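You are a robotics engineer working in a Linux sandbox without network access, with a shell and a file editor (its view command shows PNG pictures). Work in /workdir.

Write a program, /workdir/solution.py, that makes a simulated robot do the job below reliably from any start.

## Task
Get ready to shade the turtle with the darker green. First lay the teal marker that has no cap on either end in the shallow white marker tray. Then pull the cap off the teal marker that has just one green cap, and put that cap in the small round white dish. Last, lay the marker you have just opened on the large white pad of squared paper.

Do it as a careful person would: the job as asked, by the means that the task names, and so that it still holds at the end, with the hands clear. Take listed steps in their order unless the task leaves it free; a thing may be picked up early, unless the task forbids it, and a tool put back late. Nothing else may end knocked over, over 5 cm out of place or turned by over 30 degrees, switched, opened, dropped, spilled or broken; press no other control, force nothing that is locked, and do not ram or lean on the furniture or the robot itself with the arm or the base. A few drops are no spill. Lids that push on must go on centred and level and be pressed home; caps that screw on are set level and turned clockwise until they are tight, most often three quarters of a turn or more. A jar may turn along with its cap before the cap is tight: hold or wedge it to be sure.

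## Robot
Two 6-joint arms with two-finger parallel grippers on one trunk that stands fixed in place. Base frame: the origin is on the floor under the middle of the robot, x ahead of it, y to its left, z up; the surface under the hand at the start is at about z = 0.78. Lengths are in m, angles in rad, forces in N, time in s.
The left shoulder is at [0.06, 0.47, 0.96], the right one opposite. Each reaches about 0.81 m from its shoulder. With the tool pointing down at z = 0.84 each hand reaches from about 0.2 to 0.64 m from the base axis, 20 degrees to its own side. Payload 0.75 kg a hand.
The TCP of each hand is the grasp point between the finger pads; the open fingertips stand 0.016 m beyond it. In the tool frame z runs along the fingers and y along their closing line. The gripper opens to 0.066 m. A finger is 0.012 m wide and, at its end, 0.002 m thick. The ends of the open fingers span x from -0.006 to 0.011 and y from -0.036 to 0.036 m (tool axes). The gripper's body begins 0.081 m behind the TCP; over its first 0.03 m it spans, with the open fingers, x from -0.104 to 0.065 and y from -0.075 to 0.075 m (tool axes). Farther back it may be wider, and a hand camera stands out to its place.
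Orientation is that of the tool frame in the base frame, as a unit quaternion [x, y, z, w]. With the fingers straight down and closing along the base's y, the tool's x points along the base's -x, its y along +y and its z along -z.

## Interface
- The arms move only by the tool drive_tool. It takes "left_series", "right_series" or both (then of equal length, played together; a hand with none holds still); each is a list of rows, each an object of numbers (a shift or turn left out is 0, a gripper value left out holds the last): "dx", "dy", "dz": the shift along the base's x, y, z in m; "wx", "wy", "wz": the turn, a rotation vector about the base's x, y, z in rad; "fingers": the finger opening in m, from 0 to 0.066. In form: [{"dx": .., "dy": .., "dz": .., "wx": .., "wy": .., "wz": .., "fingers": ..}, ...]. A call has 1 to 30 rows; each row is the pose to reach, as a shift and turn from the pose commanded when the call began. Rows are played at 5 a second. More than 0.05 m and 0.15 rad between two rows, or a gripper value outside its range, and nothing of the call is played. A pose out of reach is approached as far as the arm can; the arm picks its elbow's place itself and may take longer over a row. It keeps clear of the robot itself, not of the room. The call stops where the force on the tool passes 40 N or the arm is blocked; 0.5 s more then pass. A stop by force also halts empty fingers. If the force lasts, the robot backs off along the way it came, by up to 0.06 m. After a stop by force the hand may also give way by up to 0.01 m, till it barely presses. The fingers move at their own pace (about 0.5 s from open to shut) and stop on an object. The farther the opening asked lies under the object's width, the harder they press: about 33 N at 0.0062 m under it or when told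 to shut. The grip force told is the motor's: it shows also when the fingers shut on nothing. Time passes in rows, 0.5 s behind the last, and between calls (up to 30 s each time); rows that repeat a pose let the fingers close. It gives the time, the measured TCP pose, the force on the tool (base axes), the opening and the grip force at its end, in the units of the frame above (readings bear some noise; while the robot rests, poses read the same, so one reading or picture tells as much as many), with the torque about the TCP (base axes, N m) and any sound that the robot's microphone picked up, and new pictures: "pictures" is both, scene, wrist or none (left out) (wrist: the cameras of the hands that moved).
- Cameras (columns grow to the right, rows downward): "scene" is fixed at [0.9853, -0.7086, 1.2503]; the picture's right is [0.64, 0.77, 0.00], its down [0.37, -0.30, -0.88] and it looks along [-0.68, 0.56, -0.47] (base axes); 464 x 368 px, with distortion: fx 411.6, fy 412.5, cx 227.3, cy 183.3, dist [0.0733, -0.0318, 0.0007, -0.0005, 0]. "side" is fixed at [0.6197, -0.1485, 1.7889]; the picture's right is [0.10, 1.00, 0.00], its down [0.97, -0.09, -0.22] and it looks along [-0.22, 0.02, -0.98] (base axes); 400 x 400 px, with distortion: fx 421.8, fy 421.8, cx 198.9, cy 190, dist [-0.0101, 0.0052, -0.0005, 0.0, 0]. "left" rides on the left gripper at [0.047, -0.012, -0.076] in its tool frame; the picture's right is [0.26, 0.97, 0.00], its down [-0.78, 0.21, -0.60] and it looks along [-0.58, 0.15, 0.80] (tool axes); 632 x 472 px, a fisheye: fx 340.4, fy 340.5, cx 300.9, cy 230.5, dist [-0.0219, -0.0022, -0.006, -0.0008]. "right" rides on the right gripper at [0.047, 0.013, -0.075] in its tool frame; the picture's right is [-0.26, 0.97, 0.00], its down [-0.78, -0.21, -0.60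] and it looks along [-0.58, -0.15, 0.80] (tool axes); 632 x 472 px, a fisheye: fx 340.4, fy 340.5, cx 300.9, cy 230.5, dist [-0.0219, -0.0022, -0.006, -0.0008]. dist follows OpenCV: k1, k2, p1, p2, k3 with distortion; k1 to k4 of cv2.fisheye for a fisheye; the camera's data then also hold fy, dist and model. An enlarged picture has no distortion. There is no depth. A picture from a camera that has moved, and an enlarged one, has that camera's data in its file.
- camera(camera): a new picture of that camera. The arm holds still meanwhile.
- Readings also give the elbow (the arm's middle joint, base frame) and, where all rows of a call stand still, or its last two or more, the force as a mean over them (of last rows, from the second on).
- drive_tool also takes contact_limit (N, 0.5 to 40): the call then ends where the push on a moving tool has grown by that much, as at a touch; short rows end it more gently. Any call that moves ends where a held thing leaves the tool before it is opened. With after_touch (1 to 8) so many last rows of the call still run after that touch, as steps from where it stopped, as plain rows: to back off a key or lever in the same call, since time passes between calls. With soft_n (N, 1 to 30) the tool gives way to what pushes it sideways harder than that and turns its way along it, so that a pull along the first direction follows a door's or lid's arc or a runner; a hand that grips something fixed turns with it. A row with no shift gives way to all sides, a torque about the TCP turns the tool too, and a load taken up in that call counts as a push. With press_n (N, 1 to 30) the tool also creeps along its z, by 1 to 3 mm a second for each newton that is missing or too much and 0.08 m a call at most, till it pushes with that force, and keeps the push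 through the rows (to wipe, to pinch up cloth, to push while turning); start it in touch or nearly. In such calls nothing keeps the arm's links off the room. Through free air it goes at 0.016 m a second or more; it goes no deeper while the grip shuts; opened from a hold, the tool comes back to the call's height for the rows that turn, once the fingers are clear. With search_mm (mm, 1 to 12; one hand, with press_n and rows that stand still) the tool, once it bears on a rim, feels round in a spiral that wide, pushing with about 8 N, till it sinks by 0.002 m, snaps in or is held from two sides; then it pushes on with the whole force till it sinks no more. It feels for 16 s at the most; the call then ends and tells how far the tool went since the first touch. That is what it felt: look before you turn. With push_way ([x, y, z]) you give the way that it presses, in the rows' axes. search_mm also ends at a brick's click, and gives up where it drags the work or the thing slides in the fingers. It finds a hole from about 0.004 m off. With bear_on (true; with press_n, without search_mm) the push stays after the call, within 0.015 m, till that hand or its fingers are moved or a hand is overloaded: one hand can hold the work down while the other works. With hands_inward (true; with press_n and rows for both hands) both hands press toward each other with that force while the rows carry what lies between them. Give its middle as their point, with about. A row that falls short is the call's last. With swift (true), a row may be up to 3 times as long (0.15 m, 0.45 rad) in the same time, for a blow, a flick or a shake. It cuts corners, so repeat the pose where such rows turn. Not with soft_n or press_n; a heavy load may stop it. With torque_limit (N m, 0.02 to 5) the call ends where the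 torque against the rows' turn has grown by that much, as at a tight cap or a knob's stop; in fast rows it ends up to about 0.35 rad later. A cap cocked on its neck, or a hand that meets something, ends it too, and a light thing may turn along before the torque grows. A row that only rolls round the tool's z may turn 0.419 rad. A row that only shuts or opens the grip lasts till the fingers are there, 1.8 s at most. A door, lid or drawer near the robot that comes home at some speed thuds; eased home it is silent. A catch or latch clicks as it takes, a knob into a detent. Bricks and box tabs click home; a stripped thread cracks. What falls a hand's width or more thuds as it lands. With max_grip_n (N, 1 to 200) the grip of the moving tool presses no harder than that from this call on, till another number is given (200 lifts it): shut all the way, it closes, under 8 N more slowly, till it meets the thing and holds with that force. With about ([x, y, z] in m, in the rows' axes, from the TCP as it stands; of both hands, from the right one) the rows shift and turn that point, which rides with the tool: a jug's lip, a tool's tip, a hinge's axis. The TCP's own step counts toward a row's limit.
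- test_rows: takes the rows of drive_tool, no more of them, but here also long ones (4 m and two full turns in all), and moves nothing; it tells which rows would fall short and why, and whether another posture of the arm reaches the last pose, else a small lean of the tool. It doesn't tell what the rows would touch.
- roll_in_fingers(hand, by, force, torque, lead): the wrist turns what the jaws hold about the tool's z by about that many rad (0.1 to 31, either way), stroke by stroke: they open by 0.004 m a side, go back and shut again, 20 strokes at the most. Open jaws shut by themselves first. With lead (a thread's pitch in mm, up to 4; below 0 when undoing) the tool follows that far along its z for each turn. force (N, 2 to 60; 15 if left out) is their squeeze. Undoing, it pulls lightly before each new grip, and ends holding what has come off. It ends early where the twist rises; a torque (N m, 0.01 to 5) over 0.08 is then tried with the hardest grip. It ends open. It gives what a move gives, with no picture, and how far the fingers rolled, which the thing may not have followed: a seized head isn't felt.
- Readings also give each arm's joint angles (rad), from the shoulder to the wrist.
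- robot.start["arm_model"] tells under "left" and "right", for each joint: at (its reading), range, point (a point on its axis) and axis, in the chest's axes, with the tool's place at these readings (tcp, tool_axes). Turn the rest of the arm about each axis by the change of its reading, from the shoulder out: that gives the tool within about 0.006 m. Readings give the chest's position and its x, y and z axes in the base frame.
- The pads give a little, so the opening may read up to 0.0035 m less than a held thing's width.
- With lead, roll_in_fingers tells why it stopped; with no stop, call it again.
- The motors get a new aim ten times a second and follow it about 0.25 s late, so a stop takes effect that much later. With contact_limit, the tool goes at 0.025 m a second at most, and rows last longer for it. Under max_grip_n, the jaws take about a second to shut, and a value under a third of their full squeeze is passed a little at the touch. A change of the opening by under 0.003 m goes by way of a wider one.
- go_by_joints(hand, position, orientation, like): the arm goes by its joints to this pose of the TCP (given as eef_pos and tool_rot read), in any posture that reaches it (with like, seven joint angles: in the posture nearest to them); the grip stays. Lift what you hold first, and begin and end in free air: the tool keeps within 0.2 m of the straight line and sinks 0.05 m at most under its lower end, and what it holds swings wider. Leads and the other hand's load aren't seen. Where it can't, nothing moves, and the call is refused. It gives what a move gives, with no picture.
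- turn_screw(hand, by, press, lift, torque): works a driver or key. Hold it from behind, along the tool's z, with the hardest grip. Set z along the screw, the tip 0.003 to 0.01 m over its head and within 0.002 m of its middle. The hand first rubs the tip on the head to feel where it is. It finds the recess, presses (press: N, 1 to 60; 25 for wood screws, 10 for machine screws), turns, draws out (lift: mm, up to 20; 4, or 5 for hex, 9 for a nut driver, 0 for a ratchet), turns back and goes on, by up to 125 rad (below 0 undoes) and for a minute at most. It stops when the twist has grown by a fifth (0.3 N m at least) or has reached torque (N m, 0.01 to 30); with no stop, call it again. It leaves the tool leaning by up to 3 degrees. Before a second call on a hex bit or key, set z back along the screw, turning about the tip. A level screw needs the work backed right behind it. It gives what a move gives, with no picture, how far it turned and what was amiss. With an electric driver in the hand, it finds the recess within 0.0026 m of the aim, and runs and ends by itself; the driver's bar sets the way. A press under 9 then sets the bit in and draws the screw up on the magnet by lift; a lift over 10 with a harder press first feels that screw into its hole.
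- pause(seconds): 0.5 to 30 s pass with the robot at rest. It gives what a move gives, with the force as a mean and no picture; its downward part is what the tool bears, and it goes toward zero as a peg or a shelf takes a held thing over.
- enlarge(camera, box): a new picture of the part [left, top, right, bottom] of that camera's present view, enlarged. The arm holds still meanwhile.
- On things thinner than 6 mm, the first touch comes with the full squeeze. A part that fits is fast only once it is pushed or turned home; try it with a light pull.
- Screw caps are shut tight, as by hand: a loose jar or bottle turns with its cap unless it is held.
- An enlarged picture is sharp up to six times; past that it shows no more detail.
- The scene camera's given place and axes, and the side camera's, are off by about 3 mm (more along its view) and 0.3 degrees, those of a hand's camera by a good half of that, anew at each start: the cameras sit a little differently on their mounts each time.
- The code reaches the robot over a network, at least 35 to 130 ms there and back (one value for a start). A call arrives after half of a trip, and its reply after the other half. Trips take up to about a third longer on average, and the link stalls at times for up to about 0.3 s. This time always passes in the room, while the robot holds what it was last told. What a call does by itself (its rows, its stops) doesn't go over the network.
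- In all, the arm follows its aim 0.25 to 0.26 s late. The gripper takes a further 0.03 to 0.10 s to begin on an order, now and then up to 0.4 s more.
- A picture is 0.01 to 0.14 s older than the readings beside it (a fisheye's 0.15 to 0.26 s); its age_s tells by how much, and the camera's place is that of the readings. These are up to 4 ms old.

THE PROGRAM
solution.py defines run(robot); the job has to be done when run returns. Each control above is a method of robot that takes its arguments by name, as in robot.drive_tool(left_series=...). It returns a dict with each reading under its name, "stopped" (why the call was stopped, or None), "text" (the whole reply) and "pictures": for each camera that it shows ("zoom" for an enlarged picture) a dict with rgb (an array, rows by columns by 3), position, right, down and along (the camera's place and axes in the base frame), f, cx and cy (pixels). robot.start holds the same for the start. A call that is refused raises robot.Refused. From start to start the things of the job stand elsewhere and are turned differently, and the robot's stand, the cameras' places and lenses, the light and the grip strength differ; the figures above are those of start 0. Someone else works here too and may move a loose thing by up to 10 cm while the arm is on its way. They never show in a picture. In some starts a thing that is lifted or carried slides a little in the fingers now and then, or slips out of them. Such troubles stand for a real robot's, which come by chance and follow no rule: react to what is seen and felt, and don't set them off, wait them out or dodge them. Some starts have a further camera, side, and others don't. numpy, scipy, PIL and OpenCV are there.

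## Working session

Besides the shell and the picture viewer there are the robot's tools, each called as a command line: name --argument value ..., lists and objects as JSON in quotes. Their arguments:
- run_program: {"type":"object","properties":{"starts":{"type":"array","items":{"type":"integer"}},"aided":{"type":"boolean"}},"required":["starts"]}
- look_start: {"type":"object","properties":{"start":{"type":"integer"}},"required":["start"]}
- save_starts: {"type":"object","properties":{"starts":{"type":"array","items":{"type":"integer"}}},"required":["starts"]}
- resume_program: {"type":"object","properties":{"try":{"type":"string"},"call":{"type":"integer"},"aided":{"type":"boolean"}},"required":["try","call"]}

Start 0 reads:
time: 0.0
left_eef_pos: [0.2807, 0.0718, 1.0605]
left_tool_rot: [0.0, 1.0, 0.006, -0.004]
left_wrist_force: [0.0, 0.1, -0.1]
left_wrist_torque: [0.0, -0.02, 0.01]
left_opening: 0.0662
left_gripper_force: 0.1
left_joint angles: [1.065, 0.358, 0.0, 1.079, 0.002, 1.719, 1.063]
left_elbow: [0.1365, 0.3302, 1.2175]
right_eef_pos: [0.2983, -0.191, 1.1145]
right_tool_rot: [-0.001, 1.0, -0.004, -0.003]
right_wrist_force: [0.1, 0.8, 0.1]
right_wrist_torque: [-0.03, 0.02, 0.01]
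right_opening: 0.0659
right_gripper_force: 0.1
right_joint angles: [0.866, 0.051, 0.0, 1.326, 0.0, 1.775, 0.862]
right_elbow: [0.1093, -0.412, 1.2561]
chest position: [-0.0001, 0.0001, 0.96]
chest axes: [[1.0, 0.0, 0.0], [0.0, 1.0, 0.0], [0.0, 0.0, 1.0]]
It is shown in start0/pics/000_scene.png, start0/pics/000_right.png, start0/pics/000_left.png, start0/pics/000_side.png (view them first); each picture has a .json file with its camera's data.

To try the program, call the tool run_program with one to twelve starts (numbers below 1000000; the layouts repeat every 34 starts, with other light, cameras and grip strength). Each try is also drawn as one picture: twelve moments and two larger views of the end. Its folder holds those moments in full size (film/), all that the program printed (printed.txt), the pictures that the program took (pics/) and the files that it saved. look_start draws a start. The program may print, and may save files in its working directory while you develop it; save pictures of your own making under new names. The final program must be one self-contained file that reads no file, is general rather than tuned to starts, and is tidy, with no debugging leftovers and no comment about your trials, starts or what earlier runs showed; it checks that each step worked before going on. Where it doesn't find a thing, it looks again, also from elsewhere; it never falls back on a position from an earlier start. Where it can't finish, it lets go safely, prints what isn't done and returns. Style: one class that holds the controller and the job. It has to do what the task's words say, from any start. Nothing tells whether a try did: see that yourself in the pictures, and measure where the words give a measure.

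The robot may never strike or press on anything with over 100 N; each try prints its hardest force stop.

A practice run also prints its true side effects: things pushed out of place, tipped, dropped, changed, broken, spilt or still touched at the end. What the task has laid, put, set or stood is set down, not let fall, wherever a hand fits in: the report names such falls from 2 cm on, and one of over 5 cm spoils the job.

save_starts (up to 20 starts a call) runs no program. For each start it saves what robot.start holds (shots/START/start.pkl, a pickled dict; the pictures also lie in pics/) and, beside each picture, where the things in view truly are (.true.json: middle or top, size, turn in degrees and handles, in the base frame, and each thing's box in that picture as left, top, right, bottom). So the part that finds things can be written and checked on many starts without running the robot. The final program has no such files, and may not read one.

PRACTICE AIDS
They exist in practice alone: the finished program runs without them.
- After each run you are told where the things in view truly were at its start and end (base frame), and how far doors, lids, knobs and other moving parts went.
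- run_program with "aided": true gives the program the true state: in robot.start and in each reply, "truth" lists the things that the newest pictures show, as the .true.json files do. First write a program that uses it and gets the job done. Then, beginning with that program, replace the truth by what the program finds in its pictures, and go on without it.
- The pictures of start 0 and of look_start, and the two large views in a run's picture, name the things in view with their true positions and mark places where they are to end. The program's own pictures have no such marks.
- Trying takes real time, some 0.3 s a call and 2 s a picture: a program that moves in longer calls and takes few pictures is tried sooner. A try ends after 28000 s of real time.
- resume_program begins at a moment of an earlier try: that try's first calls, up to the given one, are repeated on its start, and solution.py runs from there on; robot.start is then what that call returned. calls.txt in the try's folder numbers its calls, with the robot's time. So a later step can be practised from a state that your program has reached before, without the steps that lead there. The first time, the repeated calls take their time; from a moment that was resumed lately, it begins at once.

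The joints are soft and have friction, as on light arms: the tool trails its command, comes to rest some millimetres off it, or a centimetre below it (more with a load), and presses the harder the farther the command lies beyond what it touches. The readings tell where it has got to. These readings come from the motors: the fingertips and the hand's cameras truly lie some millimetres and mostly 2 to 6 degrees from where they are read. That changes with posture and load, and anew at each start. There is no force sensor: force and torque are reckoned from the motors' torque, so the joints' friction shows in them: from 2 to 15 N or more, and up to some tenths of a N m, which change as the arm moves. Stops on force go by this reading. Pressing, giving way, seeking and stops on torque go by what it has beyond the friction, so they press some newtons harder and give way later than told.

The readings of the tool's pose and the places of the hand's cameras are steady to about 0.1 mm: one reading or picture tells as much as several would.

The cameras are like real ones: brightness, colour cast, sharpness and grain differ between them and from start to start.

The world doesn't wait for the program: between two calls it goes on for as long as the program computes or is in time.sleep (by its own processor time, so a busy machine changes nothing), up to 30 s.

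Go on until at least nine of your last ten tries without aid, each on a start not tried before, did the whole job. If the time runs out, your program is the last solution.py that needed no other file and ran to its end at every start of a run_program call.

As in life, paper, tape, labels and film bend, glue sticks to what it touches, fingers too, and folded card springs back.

```bash
cd /workdir; ls -laR . | head -60; cat start0/pics/*.json; nproc; free -g; python3 -V; pip list 2>/dev/null
```

```text
.:
total 16
drwxr-xr-x  4 agent agent 4096 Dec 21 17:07 .
drwxr-xr-x 22 root  root  4096 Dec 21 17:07 ..
drwxr-xr-x  2 agent agent 4096 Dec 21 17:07 pics
drwxr-xr-x  3 agent agent 4096 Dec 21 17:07 start0

./pics:
total 8
drwxr-xr-x 2 agent agent 4096 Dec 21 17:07 .
drwxr-xr-x 4 agent agent 4096 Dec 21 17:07 ..

./start0:
total 12
drwxr-xr-x 3 agent agent 4096 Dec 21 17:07 .
drwxr-xr-x 4 agent agent 4096 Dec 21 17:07 ..
drwxr-xr-x 2 agent agent 4096 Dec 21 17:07 pics

./start0/pics:
total 1392
drwxr-xr-x 2 agent agent   4096 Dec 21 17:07 .
drwxr-xr-x 3 agent agent   4096 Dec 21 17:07 ..
-rw-r--r-- 1 agent agent    274 Jan  1  1970 000_left.json
-rw-r--r-- 1 agent agent 424397 Jan  1  1970 000_left.png
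-rw-r--r-- 1 agent agent    274 Jan  1  1970 000_right.json
-rw-r--r-- 1 agent agent 450666 Jan  1  1970 000_right.png
-rw-r--r-- 1 agent agent    274 Jan  1  1970 000_scene.json
-rw-r--r-- 1 agent agent 266801 Jan  1  1970 000_scene.png
-rw-r--r-- 1 agent agent    273 Jan  1  1970 000_side.json
-rw-r--r-- 1 agent agent 246335 Jan  1  1970 000_side.png
{"position": [0.2351, 0.0588, 1.1348], "right": [-0.257, 0.9663, 0.013], "down": [0.7801, 0.1994, 0.5931], "along": [0.5705, 0.1626, -0.8051], "f": 340.4, "cx": 300.9, "cy": 230.5, "fy": 340.5, "dist": [-0.0219, -0.0022, -0.006, -0.0008], "model": "fisheye", "age_s": 0.228}{"position": [0.2514, -0.178, 1.1908], "right": [0.254, 0.9672, -0.0092], "down": [0.7795, -0.199, 0.594], "along": [0.5727, -0.158, -0.8044], "f": 340.4, "cx": 300.9, "cy": 230.5, "fy": 340.5, "dist": [-0.0219, -0.0022, -0.006, -0.0008], "model": "fisheye", "age_s": 0.205}{"position": [0.9853, -0.7086, 1.2503], "right": [0.6358, 0.7719, 0.0], "down": [0.3655, -0.301, -0.8808], "along": [-0.6799, 0.56, -0.4735], "f": 411.6, "cx": 227.3, "cy": 183.3, "fy": 412.5, "dist": [0.0733, -0.0318, 0.0007, -0.0005, 0], "model": "radial", "age_s": 0.101}{"position": [0.6197, -0.1485, 1.7889], "right": [0.0961, 0.9954, 0.0], "down": [0.9709, -0.0937, -0.2206], "along": [-0.2195, 0.0212, -0.9754], "f": 421.8, "cx": 198.9, "cy": 190.0, "fy": 421.8, "dist": [-0.0101, 0.0052, -0.0005, 0.0, 0], "model": "radial", "age_s": 0.11}2
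               total        used        free      shared  buff/cache   available
Mem:               3           0           3           0           0           3
Swap:              0           0           0
Python 3.13.15
```

View /workdir/start0/pics/000_scene.png

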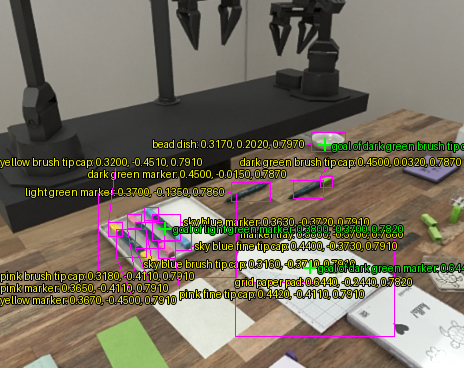

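View /workdir/start0/pics/000_right.png

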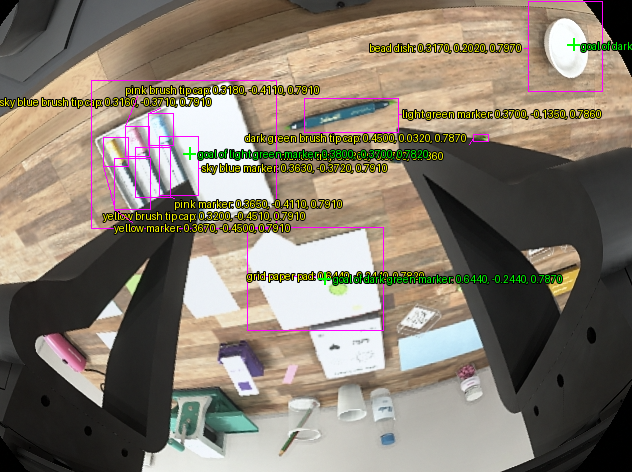

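View /workdir/start0/pics/000_left.png

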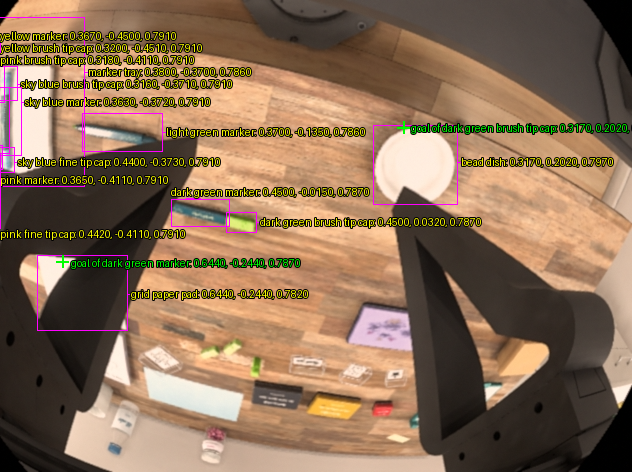

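View /workdir/start0/pics/000_side.png

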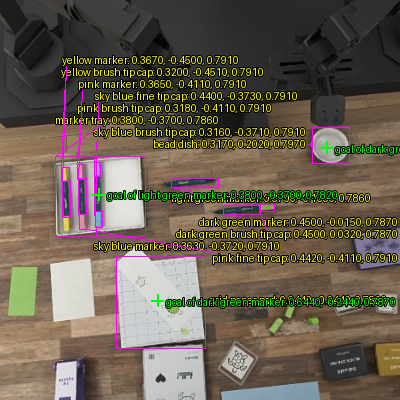

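save_starts --starts '[0,1,2,3,4,5,6,7,8,9,10,11,12,13,14,15,16,17,18,19]'

```text
shots/0: start.pkl, pics/000_scene.true.json, pics/000_right.true.json, pics/000_left.true.json, pics/000_side.true.json
shots/1: start.pkl, pics/000_scene.true.json, pics/000_right.true.json, pics/000_left.true.json, pics/000_side.true.json
shots/2: start.pkl, pics/000_scene.true.json, pics/000_right.true.json, pics/000_left.true.json, pics/000_side.true.json
shots/3: start.pkl, pics/000_scene.true.json, pics/000_right.true.json, pics/000_left.true.json, pics/000_side.true.json
shots/4: start.pkl, pics/000_scene.true.json, pics/000_right.true.json, pics/000_left.true.json, pics/000_side.true.json
shots/5: start.pkl, pics/000_scene.true.json, pics/000_right.true.json, pics/000_left.true.json, pics/000_side.true.json
shots/6: start.pkl, pics/000_scene.true.json, pics/000_right.true.json, pics/000_left.true.json, pics/000_side.true.json
shots/7: start.pkl, pics/000_scene.true.json, pics/000_right.true.json, pics/000_left.true.json, pics/000_side.true.json
shots/8: start.pkl, pics/000_scene.true.json, pics/000_right.true.json, pics/000_left.true.json, pics/000_side.true.json
shots/9: start.pkl, pics/000_scene.true.json, pics/000_right.true.json, pics/000_left.true.json, pics/000_side.true.json
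shots/10: start.pkl, pics/000_scene.true.json, pics/000_right.true.json, pics/000_left.true.json, pics/000_side.true.json
shots/11: start.pkl, pics/000_scene.true.json, pics/000_right.true.json, pics/000_left.true.json, pics/000_side.true.json
shots/12: start.pkl, pics/000_scene.true.json, pics/000_right.true.json, pics/000_left.true.json, pics/000_side.true.json
shots/13: start.pkl, pics/000_scene.true.json, pics/000_right.true.json, pics/000_left.true.json, pics/000_side.true.json
shots/14: start.pkl, pics/000_scene.true.json, pics/000_right.true.json, pics/000_left.true.json, pics/000_side.true.json
shots/15: start.pkl, pics/000_scene.true.json, pics/000_right.true.json, pics/000_left.true.json, pics/000_side.true.json
shots/16: start.pkl, pics/000_scene.true.json, pics/000_right.true.json, pics/000_left.true.json, pics/000_side.true.json
shots/17: start.pkl, pics/000_scene.true.json, pics/000_right.true.json, pics/000_left.true.json, pics/000_side.true.json
shots/18: start.pkl, pics/000_scene.true.json, pics/000_right.true.json, pics/000_left.true.json, pics/000_side.true.json
shots/19: start.pkl, pics/000_scene.true.json, pics/000_right.true.json, pics/000_left.true.json, pics/000_side.true.json
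```

```bash
cd /workdir; ls -R shots | head -40; cat shots/0/pics/*scene.true.json; python3 -c "
import numpy, scipy, cv2, PIL; print(numpy.__version__, scipy.__version__, cv2.__version__, PIL.__version__)"; python3 -c "import matplotlib"; python3 -c "import sklearn"; python3 -c "import torch"; which gcc g++ cc
```

```text
shots:
0
1
10
11
12
13
14
15
16
17
18
19
2
3
4
5
6
7
8
9

shots/0:
pics
start.pkl

shots/0/pics:
000_left.json
000_left.png
000_left.true.json
000_right.json
000_right.png
000_right.true.json
000_scene.json
000_scene.png
000_scene.true.json
000_side.json
000_side.png
000_side.true.json

{"time_s": 0.0, "things": [{"name": "light green marker", "centre": [0.37, -0.135, 0.786], "size": [0.013, 0.013, 0.118], "yaw": 0.0, "tilt": 90, "foot_top_z": [0.78, 0.793], "box": [231, 182, 270, 201]}, {"name": "marker tray", "top": [0.38, -0.37, 0.782], "size": [0.2, 0.17], "yaw": 90.0}, {"name": "dark green marker", "centre": [0.45, -0.015, 0.787], "size": [0.013, 0.013, 0.118], "yaw": 0.0, "tilt": 90, "foot_top_z": [0.78, 0.793], "box": [293, 180, 323, 198]}, {"name": "dark green brush tip cap", "centre": [0.45, 0.032, 0.787], "size": [0.014, 0.013, 0.035], "yaw": 0.0, "tilt": 90, "foot_top_z": [0.78, 0.794], "box": [320, 176, 332, 187]}, {"name": "bead dish", "top": [0.317, 0.202, 0.787], "size": [0.044, 0.044], "yaw": -168.0}, {"name": "grid paper pad", "centre": [0.644, -0.244, 0.782], "size": [0.188, 0.189, 0.004], "yaw": 1.0, "tilt": 0, "foot_top_z": [0.78, 0.784], "box": [235, 227, 394, 336]}, {"name": "bead dish", "centre": [0.317, 0.202, 0.797], "size": [0.09, 0.088, 0.033], "yaw": -168.0, "tilt": 0, "foot_top_z": [0.78, 0.813], "box": [311, 132, 345, 151]}, {"name": "sky blue brush tip cap", "centre": [0.316, -0.371, 0.791], "size": [0.014, 0.013, 0.035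], "yaw": 89.0, "tilt": 90, "foot_top_z": [0.784, 0.797], "box": [144, 207, 158, 220]}, {"name": "sky blue marker", "centre": [0.363, -0.372, 0.791], "size": [0.013, 0.013, 0.118], "yaw": 89.0, "tilt": 90, "foot_top_z": [0.784, 0.797], "box": [152, 214, 180, 240]}, {"name": "marker tray", "centre": [0.38, -0.37, 0.786], "size": [0.21, 0.18, 0.012], "yaw": 90.0, "tilt": 0, "foot_top_z": [0.78, 0.792], "box": [98, 193, 236, 277]}, {"name": "pink brush tip cap", "centre": [0.318, -0.411, 0.791], "size": [0.014, 0.013, 0.035], "yaw": 90.0, "tilt": 90, "foot_top_z": [0.784, 0.797], "box": [127, 214, 141, 228]}, {"name": "sky blue fine tip cap", "centre": [0.44, -0.373, 0.791], "size": [0.014, 0.013, 0.035], "yaw": -91.0, "tilt": 90, "foot_top_z": [0.784, 0.797], "box": [175, 233, 191, 250]}, {"name": "pink marker", "centre": [0.365, -0.411, 0.791], "size": [0.013, 0.013, 0.118], "yaw": 90.0, "tilt": 90, "foot_top_z": [0.784, 0.797], "box": [135, 222, 164, 248]}, {"name": "yellow brush tip cap", "centre": [0.32, -0.451, 0.791], "size": [0.014, 0.013, 0.035], "yaw": 91.0, "tilt": 90, "foot_top_z": [0.784, 0.797], "box": [108, 222, 122, 236]}, {"name": "pink fine tip cap", "centre": [0.442, -0.411, 0.791], "size": [0.014, 0.013, 0.035], "yaw": -90.0, "tilt": 90, "foot_top_z": [0.784, 0.797], "box": [158, 241, 175, 258]}, {"name": "yellow marker", "centre": [0.367, -0.45, 0.791], "size": [0.013, 0.013, 0.118], "yaw": 91.0, "tilt": 90, "foot_top_z": [0.784, 0.797], "box": [116, 229, 146, 257]}]}2.3.5 1.16.1 4.12.0 12.3.0Traceback (most recent call last):
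  File "<string>", line 1, in <module>
    import matplotlib
ModuleNotFoundError: No module named 'matplotlib'
Traceback (most recent call last):
  File "<string>", line 1, in <module>
    import sklearn
ModuleNotFoundError: No module named 'sklearn'
Traceback (most recent call last):
  File "<string>", line 1, in <module>
    import torch
ModuleNotFoundError: No module named 'torch'
which: no gcc in (/usr/local/sbin:/usr/local/bin:/usr/sbin:/usr/bin:/sbin:/bin)
which: no g++ in (/usr/local/sbin:/usr/local/bin:/usr/sbin:/usr/bin:/sbin:/bin)
which: no cc in (/usr/local/sbin:/usr/local/bin:/usr/sbin:/usr/bin:/sbin:/bin)
```

save_starts --starts '[20,21,22,23,24,25,26,27,28,29,30,31,32,33,34,35,36,37,38,39]'

```text
shots/20: start.pkl, pics/000_scene.true.json, pics/000_right.true.json, pics/000_left.true.json, pics/000_side.true.json
shots/21: start.pkl, pics/000_scene.true.json, pics/000_right.true.json, pics/000_left.true.json, pics/000_side.true.json
shots/22: start.pkl, pics/000_scene.true.json, pics/000_right.true.json, pics/000_left.true.json, pics/000_side.true.json
shots/23: start.pkl, pics/000_scene.true.json, pics/000_right.true.json, pics/000_left.true.json, pics/000_side.true.json
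shots/24: start.pkl, pics/000_scene.true.json, pics/000_right.true.json, pics/000_left.true.json, pics/000_side.true.json
shots/25: start.pkl, pics/000_scene.true.json, pics/000_right.true.json, pics/000_left.true.json, pics/000_side.true.json
shots/26: start.pkl, pics/000_scene.true.json, pics/000_right.true.json, pics/000_left.true.json, pics/000_side.true.json
shots/27: start.pkl, pics/000_scene.true.json, pics/000_right.true.json, pics/000_left.true.json, pics/000_side.true.json
shots/28: start.pkl, pics/000_scene.true.json, pics/000_right.true.json, pics/000_left.true.json, pics/000_side.true.json
shots/29: start.pkl, pics/000_scene.true.json, pics/000_right.true.json, pics/000_left.true.json, pics/000_side.true.json
shots/30: start.pkl, pics/000_scene.true.json, pics/000_right.true.json, pics/000_left.true.json, pics/000_side.true.json
shots/31: start.pkl, pics/000_scene.true.json, pics/000_right.true.json, pics/000_left.true.json, pics/000_side.true.json
shots/32: start.pkl, pics/000_scene.true.json, pics/000_right.true.json, pics/000_left.true.json, pics/000_side.true.json
shots/33: start.pkl, pics/000_scene.true.json, pics/000_right.true.json, pics/000_left.true.json, pics/000_side.true.json
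shots/34: start.pkl, pics/000_scene.true.json, pics/000_right.true.json, pics/000_left.true.json, pics/000_side.true.json
shots/35: start.pkl, pics/000_scene.true.json, pics/000_right.true.json, pics/000_left.true.json, pics/000_side.true.json
shots/36: start.pkl, pics/000_scene.true.json, pics/000_right.true.json, pics/000_left.true.json, pics/000_side.true.json
shots/37: start.pkl, pics/000_scene.true.json, pics/000_right.true.json, pics/000_left.true.json, pics/000_side.true.json
shots/38: start.pkl, pics/000_scene.true.json, pics/000_right.true.json, pics/000_left.true.json, pics/000_side.true.json
shots/39: start.pkl, pics/000_scene.true.json, pics/000_right.true.json, pics/000_left.true.json, pics/000_side.true.json
```

```bash
cd /workdir; python3 - <<'E'
import pickle, json, glob, numpy as np
s=pickle.load(open('shots/0/start.pkl','rb'))
for k,v in s.items():
    if k=='pictures':
        for c,p in v.items(): print(c,{a:(b if a!='rgb' else b.shape) for a,b in p.items()})
    else: print(k,v)
for i in range(40):
    try: s=pickle.load(open(f'shots/{i}/start.pkl','rb'))
    except: continue
    th={}
    for f in glob.glob(f'shots/{i}/pics/*.true.json'):
        for t in json.load(open(f))['things']:
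            if 'centre' in t: th[t['name']]=t
    print(i,list(s['pictures']),s['left_eef_pos'],s['right_eef_pos'], s['pictures']['scene']['position'])
    for n in ['light green marker','dark green marker','dark green brush tip cap','marker tray','bead dish','grid paper pad','sky blue marker','pink marker','yellow marker']:
        t=th.get(n)
        print('    ',n,t and (t['centre'],t['size'],t['yaw'],t['foot_top_z']))
    print('    others',[n for n in th if n not in ['light green marker','dark green marker','dark green brush tip cap','marker tray','bead dish','grid paper pad','sky blue marker','pink marker','yellow marker'] and 'cap' not in n])
    if i>5: break
E
```

```text
stopped None
text time: 0.0
left_eef_pos: [0.2807, 0.0718, 1.0605]
left_tool_rot: [0.0, 1.0, 0.006, -0.004]
left_wrist_force: [0.0, 0.1, -0.1]
left_wrist_torque: [0.0, -0.02, 0.01]
left_opening: 0.0662
left_gripper_force: 0.1
left_joint angles: [1.065, 0.358, 0.0, 1.079, 0.002, 1.719, 1.063]
left_elbow: [0.1365, 0.3302, 1.2175]
right_eef_pos: [0.2983, -0.191, 1.1145]
right_tool_rot: [-0.001, 1.0, -0.004, -0.003]
right_wrist_force: [0.1, 0.8, 0.1]
right_wrist_torque: [-0.03, 0.02, 0.01]
right_opening: 0.0659
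right_gripper_force: 0.1
right_joint angles: [0.866, 0.051, 0.0, 1.326, 0.0, 1.775, 0.862]
right_elbow: [0.1093, -0.412, 1.2561]
chest position: [-0.0001, 0.0001, 0.96]
chest axes: [[1.0, 0.0, 0.0], [0.0, 1.0, 0.0], [0.0, 0.0, 1.0]]
time 0.0
left_eef_pos [0.2807, 0.0718, 1.0605]
left_tool_rot [0.0, 1.0, 0.006, -0.004]
left_wrist_force [0.0, 0.1, -0.1]
left_wrist_torque [0.0, -0.02, 0.01]
left_opening 0.0662
left_gripper_force 0.1
left_joint angles [1.065, 0.358, 0.0, 1.079, 0.002, 1.719, 1.063]
left_elbow [0.1365, 0.3302, 1.2175]
right_eef_pos [0.2983, -0.191, 1.1145]
right_tool_rot [-0.001, 1.0, -0.004, -0.003]
right_wrist_force [0.1, 0.8, 0.1]
right_wrist_torque [-0.03, 0.02, 0.01]
right_opening 0.0659
right_gripper_force 0.1
right_joint angles [0.866, 0.051, 0.0, 1.326, 0.0, 1.775, 0.862]
right_elbow [0.1093, -0.412, 1.2561]
chest position [-0.0001, 0.0001, 0.96]
chest axes [[1.0, 0.0, 0.0], [0.0, 1.0, 0.0], [0.0, 0.0, 1.0]]
scene {'position': array([ 0.9853, -0.7086,  1.2503]), 'right': array([0.6358, 0.7719, 0.    ]), 'down': array([ 0.3655, -0.301 , -0.8808]), 'along': array([-0.6799,  0.56  , -0.4735]), 'f': 411.6, 'cx': 227.3, 'cy': 183.3, 'fy': 412.5, 'dist': array([ 0.0733, -0.0318,  0.0007, -0.0005,  0.    ]), 'model': 'radial', 'age_s': 0.101, 'rgb': (368, 464, 3)}
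right {'position': array([ 0.2514, -0.178 ,  1.1908]), 'right': array([ 0.254 ,  0.9672, -0.0092]), 'down': array([ 0.7795, -0.199 ,  0.594 ]), 'along': array([ 0.5727, -0.158 , -0.8044]), 'f': 340.4, 'cx': 300.9, 'cy': 230.5, 'fy': 340.5, 'dist': array([-0.0219, -0.0022, -0.006 , -0.0008]), 'model': 'fisheye', 'age_s': 0.205, 'rgb': (472, 632, 3)}
left {'position': array([0.2351, 0.0588, 1.1348]), 'right': array([-0.257 ,  0.9663,  0.013 ]), 'down': array([0.7801, 0.1994, 0.5931]), 'along': array([ 0.5705,  0.1626, -0.8051]), 'f': 340.4, 'cx': 300.9, 'cy': 230.5, 'fy': 340.5, 'dist': array([-0.0219, -0.0022, -0.006 , -0.0008]), 'model': 'fisheye', 'age_s': 0.228, 'rgb': (472, 632, 3)}
side {'position': array([ 0.6197, -0.1485,  1.7889]), 'right': array([0.0961, 0.9954, 0.    ]), 'down': array([ 0.9709, -0.0937, -0.2206]), 'along': array([-0.2195,  0.0212, -0.9754]), 'f': 421.8, 'cx': 198.9, 'cy': 190.0, 'fy': 421.8, 'dist': array([-0.0101,  0.0052, -0.0005,  0.    ,  0.    ]), 'model': 'radial', 'age_s': 0.11, 'rgb': (400, 400, 3)}
arm_model {'left': {'at': [1.06413, 0.35797, 0.0, 1.07844, 0.00175, 1.71932, 1.06343], 'range': [[-3.05433, 3.05433], [-1.81514, 1.22173], [0.0, 0.0], [0.03491, 3.10669], [-3.05433, 3.05433], [-1.8326, 2.19911], [-3.05433, 3.05433]], 'point': [[0.06, 0.47, -0.048], [0.06, 0.47, 0.0], [0.06, 0.47, 0.0], [0.1381, 0.3293, 0.2601], [0.2342, 0.1561, 0.287], [0.2823, 0.0694, 0.3004], [0.2815, 0.0706, 0.1956]], 'axis': [[0.0, 0.0, -1.0], [0.8744, 0.4853, 0.0], [0.0, 0.0, 0.0], [0.8744, 0.4853, 0.0], [-0.4809, 0.8665, -0.1341], [0.8745, 0.4851, -0.0017], [0.0083, -0.0114, 0.9999]], 'slides': [False, False, False, False, False, False, False], 'tcp': [0.2807, 0.0717, 0.1006], 'tool_axes': [[-1.0, 0.0001, 0.0075], [0.0001, 0.9999, 0.0114], [-0.0075, 0.0114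, -0.9999]]}, 'right': {'at': [0.86481, 0.05061, 0.0, 1.3268, -0.00052, 1.77448, 0.86289], 'range': [[-3.05433, 3.05433], [-1.81514, 1.22173], [0.0, 0.0], [0.03491, 3.10669], [-3.05433, 3.05433], [-1.8326, 2.19911], [-3.05433, 3.05433]], 'point': [[0.06, -0.47, -0.0481], [0.06, -0.47, 0.0], [0.06, -0.47, 0.0], [0.1084, -0.4132, 0.2966], [0.2357, -0.2638, 0.3351], [0.2994, -0.1892, 0.3543], [0.2988, -0.19, 0.2496]], 'axis': [[0.0, 0.0, 1.0], [-0.761, 0.6488, 0.0], [0.0, 0.0, 0.0], [-0.761, 0.6488, 0.0], [0.6366, 0.7468, 0.1923], [-0.7609, 0.6488, -0.0005], [-0.0062, -0.0081, -0.9999]], 'slides': [False, False, False, False, False, False, False], 'tcp': [0.2982, -0.1908, 0.1546], 'tool_axes': [[-1.0, -0.001, 0.0055], [-0.001, 1.0, -0.008], [-0.0054, -0.0081, -1.0]]}}
0 ['scene', 'right', 'left', 'side'] [0.2807, 0.0718, 1.0605] [0.2983, -0.191, 1.1145] [ 0.9853 -0.7086  1.2503]
     light green marker ([0.37, -0.135, 0.786], [0.013, 0.013, 0.118], 0.0, [0.78, 0.793])
     dark green marker ([0.45, -0.015, 0.787], [0.013, 0.013, 0.118], 0.0, [0.78, 0.793])
     dark green brush tip cap ([0.45, 0.032, 0.787], [0.014, 0.013, 0.035], 0.0, [0.78, 0.794])
     marker tray ([0.38, -0.37, 0.786], [0.21, 0.18, 0.012], 90.0, [0.78, 0.792])
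     bead dish ([0.317, 0.202, 0.797], [0.09, 0.088, 0.033], -168.0, [0.78, 0.813])
     grid paper pad ([0.644, -0.244, 0.782], [0.188, 0.189, 0.004], 1.0, [0.78, 0.784])
     sky blue marker ([0.363, -0.372, 0.791], [0.013, 0.013, 0.118], 89.0, [0.784, 0.797])
     pink marker ([0.365, -0.411, 0.791], [0.013, 0.013, 0.118], 90.0, [0.784, 0.797])
     yellow marker ([0.367, -0.45, 0.791], [0.013, 0.013, 0.118], 91.0, [0.784, 0.797])
    others []
1 ['scene', 'right', 'left', 'side'] [0.3538, 0.0113, 0.9962] [0.3871, -0.3749, 1.1092] [ 0.026  -1.2326  1.3783]
     light green marker ([0.37, -0.185, 0.786], [0.013, 0.013, 0.118], 0.0, [0.78, 0.793])
     dark green marker ([0.45, -0.065, 0.787], [0.013, 0.013, 0.118], 0.0, [0.78, 0.793])
     dark green brush tip cap ([0.45, -0.018, 0.787], [0.014, 0.013, 0.035], 0.0, [0.78, 0.794])
     marker tray ([0.38, -0.42, 0.786], [0.21, 0.18, 0.012], 90.0, [0.78, 0.792])
     bead dish ([0.427, 0.138, 0.797], [0.09, 0.088, 0.033], 90.0, [0.78, 0.813])
     grid paper pad ([0.607, -0.286, 0.782], [0.188, 0.189, 0.004], 19.0, [0.78, 0.784])
     sky blue marker ([0.363, -0.422, 0.791], [0.013, 0.013, 0.118], 89.0, [0.784, 0.797])
     pink marker ([0.365, -0.461, 0.791], [0.013, 0.013, 0.118], 90.0, [0.784, 0.797])
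     yellow marker ([0.367, -0.5, 0.791], [0.013, 0.013, 0.118], 91.0, [0.784, 0.797])
    others []
2 ['scene', 'right', 'left', 'side'] [0.3959, 0.4696, 1.0362] [0.3242, -0.4094, 1.1199] [0.9579 0.7333 1.1404]
     light green marker ([0.32, -0.235, 0.786], [0.013, 0.013, 0.118], 0.0, [0.78, 0.793])
     dark green marker ([0.4, -0.115, 0.787], [0.013, 0.013, 0.118], 0.0, [0.78, 0.793])
     dark green brush tip cap ([0.4, -0.068, 0.787], [0.014, 0.013, 0.035], 0.0, [0.78, 0.794])
     marker tray ([0.33, -0.47, 0.786], [0.21, 0.18, 0.012], 90.0, [0.78, 0.792])
     bead dish None
     grid paper pad ([0.533, -0.29, 0.782], [0.188, 0.189, 0.004], -92.0, [0.78, 0.784])
     sky blue marker ([0.313, -0.472, 0.791], [0.013, 0.013, 0.118], 89.0, [0.784, 0.797])
     pink marker ([0.315, -0.511, 0.791], [0.013, 0.013, 0.118], 90.0, [0.784, 0.797])
     yellow marker None
    others ['spray button', 'gift box lid', 'gift box', 'stamp cleaner spray']
3 ['scene', 'right', 'left', 'side'] [0.3541, 0.0069, 0.9971] [0.3583, -0.3619, 1.0835] [ 1.0095 -0.722   1.2575]
     light green marker ([0.37, -0.185, 0.786], [0.013, 0.013, 0.118], 0.0, [0.78, 0.793])
     dark green marker ([0.45, -0.065, 0.787], [0.013, 0.013, 0.118], 0.0, [0.78, 0.793])
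     dark green brush tip cap ([0.45, -0.018, 0.787], [0.014, 0.013, 0.035], 0.0, [0.78, 0.794])
     marker tray ([0.38, -0.42, 0.786], [0.21, 0.18, 0.012], 90.0, [0.78, 0.792])
     bead dish ([0.299, 0.025, 0.797], [0.09, 0.088, 0.033], -101.0, [0.78, 0.813])
     grid paper pad ([0.612, -0.31, 0.782], [0.188, 0.189, 0.004], -97.0, [0.78, 0.784])
     sky blue marker ([0.363, -0.422, 0.791], [0.013, 0.013, 0.118], 89.0, [0.784, 0.797])
     pink marker ([0.365, -0.461, 0.791], [0.013, 0.013, 0.118], 90.0, [0.784, 0.797])
     yellow marker ([0.367, -0.5, 0.791], [0.013, 0.013, 0.118], 91.0, [0.784, 0.797])
    others []
4 ['scene', 'right', 'left', 'side'] [0.2878, 0.0364, 1.0602] [0.3762, -0.3602, 1.0406] [0.7793 0.497  1.129 ]
     light green marker ([0.37, -0.185, 0.786], [0.013, 0.013, 0.118], 0.0, [0.78, 0.793])
     dark green marker ([0.45, -0.065, 0.787], [0.013, 0.013, 0.118], 0.0, [0.78, 0.793])
     dark green brush tip cap ([0.45, -0.018, 0.787], [0.014, 0.013, 0.035], 0.0, [0.78, 0.794])
     marker tray ([0.38, -0.42, 0.786], [0.21, 0.18, 0.012], 90.0, [0.78, 0.792])
     bead dish None
     grid paper pad ([0.608, -0.192, 0.782], [0.188, 0.189, 0.004], 68.0, [0.78, 0.784])
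     sky blue marker ([0.363, -0.422, 0.791], [0.013, 0.013, 0.118], 89.0, [0.784, 0.797])
     pink marker ([0.365, -0.461, 0.791], [0.013, 0.013, 0.118], 90.0, [0.784, 0.797])
     yellow marker ([0.367, -0.5, 0.791], [0.013, 0.013, 0.118], 91.0, [0.784, 0.797])
    others []
5 ['scene', 'right', 'left', 'side'] [0.3521, 0.0326, 0.9975] [0.321, -0.2682, 1.104] [ 0.8412 -0.7901  1.2378]
     light green marker ([0.32, -0.185, 0.786], [0.013, 0.013, 0.118], 0.0, [0.78, 0.793])
     dark green marker ([0.4, -0.065, 0.787], [0.013, 0.013, 0.118], 0.0, [0.78, 0.793])
     dark green brush tip cap ([0.4, -0.018, 0.787], [0.014, 0.013, 0.035], 0.0, [0.78, 0.794])
     marker tray ([0.33, -0.42, 0.786], [0.21, 0.18, 0.012], 90.0, [0.78, 0.792])
     bead dish ([0.409, 0.152, 0.797], [0.09, 0.088, 0.033], 13.0, [0.78, 0.813])
     grid paper pad ([0.536, -0.26, 0.782], [0.188, 0.189, 0.004], -2.0, [0.78, 0.784])
     sky blue marker ([0.313, -0.422, 0.791], [0.013, 0.013, 0.118], 89.0, [0.784, 0.797])
     pink marker ([0.315, -0.461, 0.791], [0.013, 0.013, 0.118], 90.0, [0.784, 0.797])
     yellow marker None
    others ['stamp scrubber', 'turtle card strip']
6 ['scene', 'right', 'left', 'side'] [0.2863, 0.0466, 1.061] [0.3163, -0.2736, 1.1183] [ 0.4322 -0.9921  1.107 ]
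     light green marker ([0.32, -0.185, 0.786], [0.013, 0.013, 0.118], 0.0, [0.78, 0.793])
     dark green marker ([0.4, -0.065, 0.787], [0.013, 0.013, 0.118], 0.0, [0.78, 0.793])
     dark green brush tip cap ([0.4, -0.018, 0.787], [0.014, 0.013, 0.035], 0.0, [0.78, 0.794])
     marker tray ([0.33, -0.42, 0.786], [0.21, 0.18, 0.012], 90.0, [0.78, 0.792])
     bead dish ([0.365, 0.19, 0.797], [0.09, 0.088, 0.033], -148.0, [0.78, 0.813])
     grid paper pad ([0.553, -0.204, 0.782], [0.188, 0.189, 0.004], -107.0, [0.78, 0.784])
     sky blue marker ([0.313, -0.422, 0.791], [0.013, 0.013, 0.118], 89.0, [0.784, 0.797])
     pink marker ([0.315, -0.461, 0.791], [0.013, 0.013, 0.118], 90.0, [0.784, 0.797])
     yellow marker ([0.317, -0.5, 0.791], [0.013, 0.013, 0.118], 91.0, [0.784, 0.797])
    others []
```

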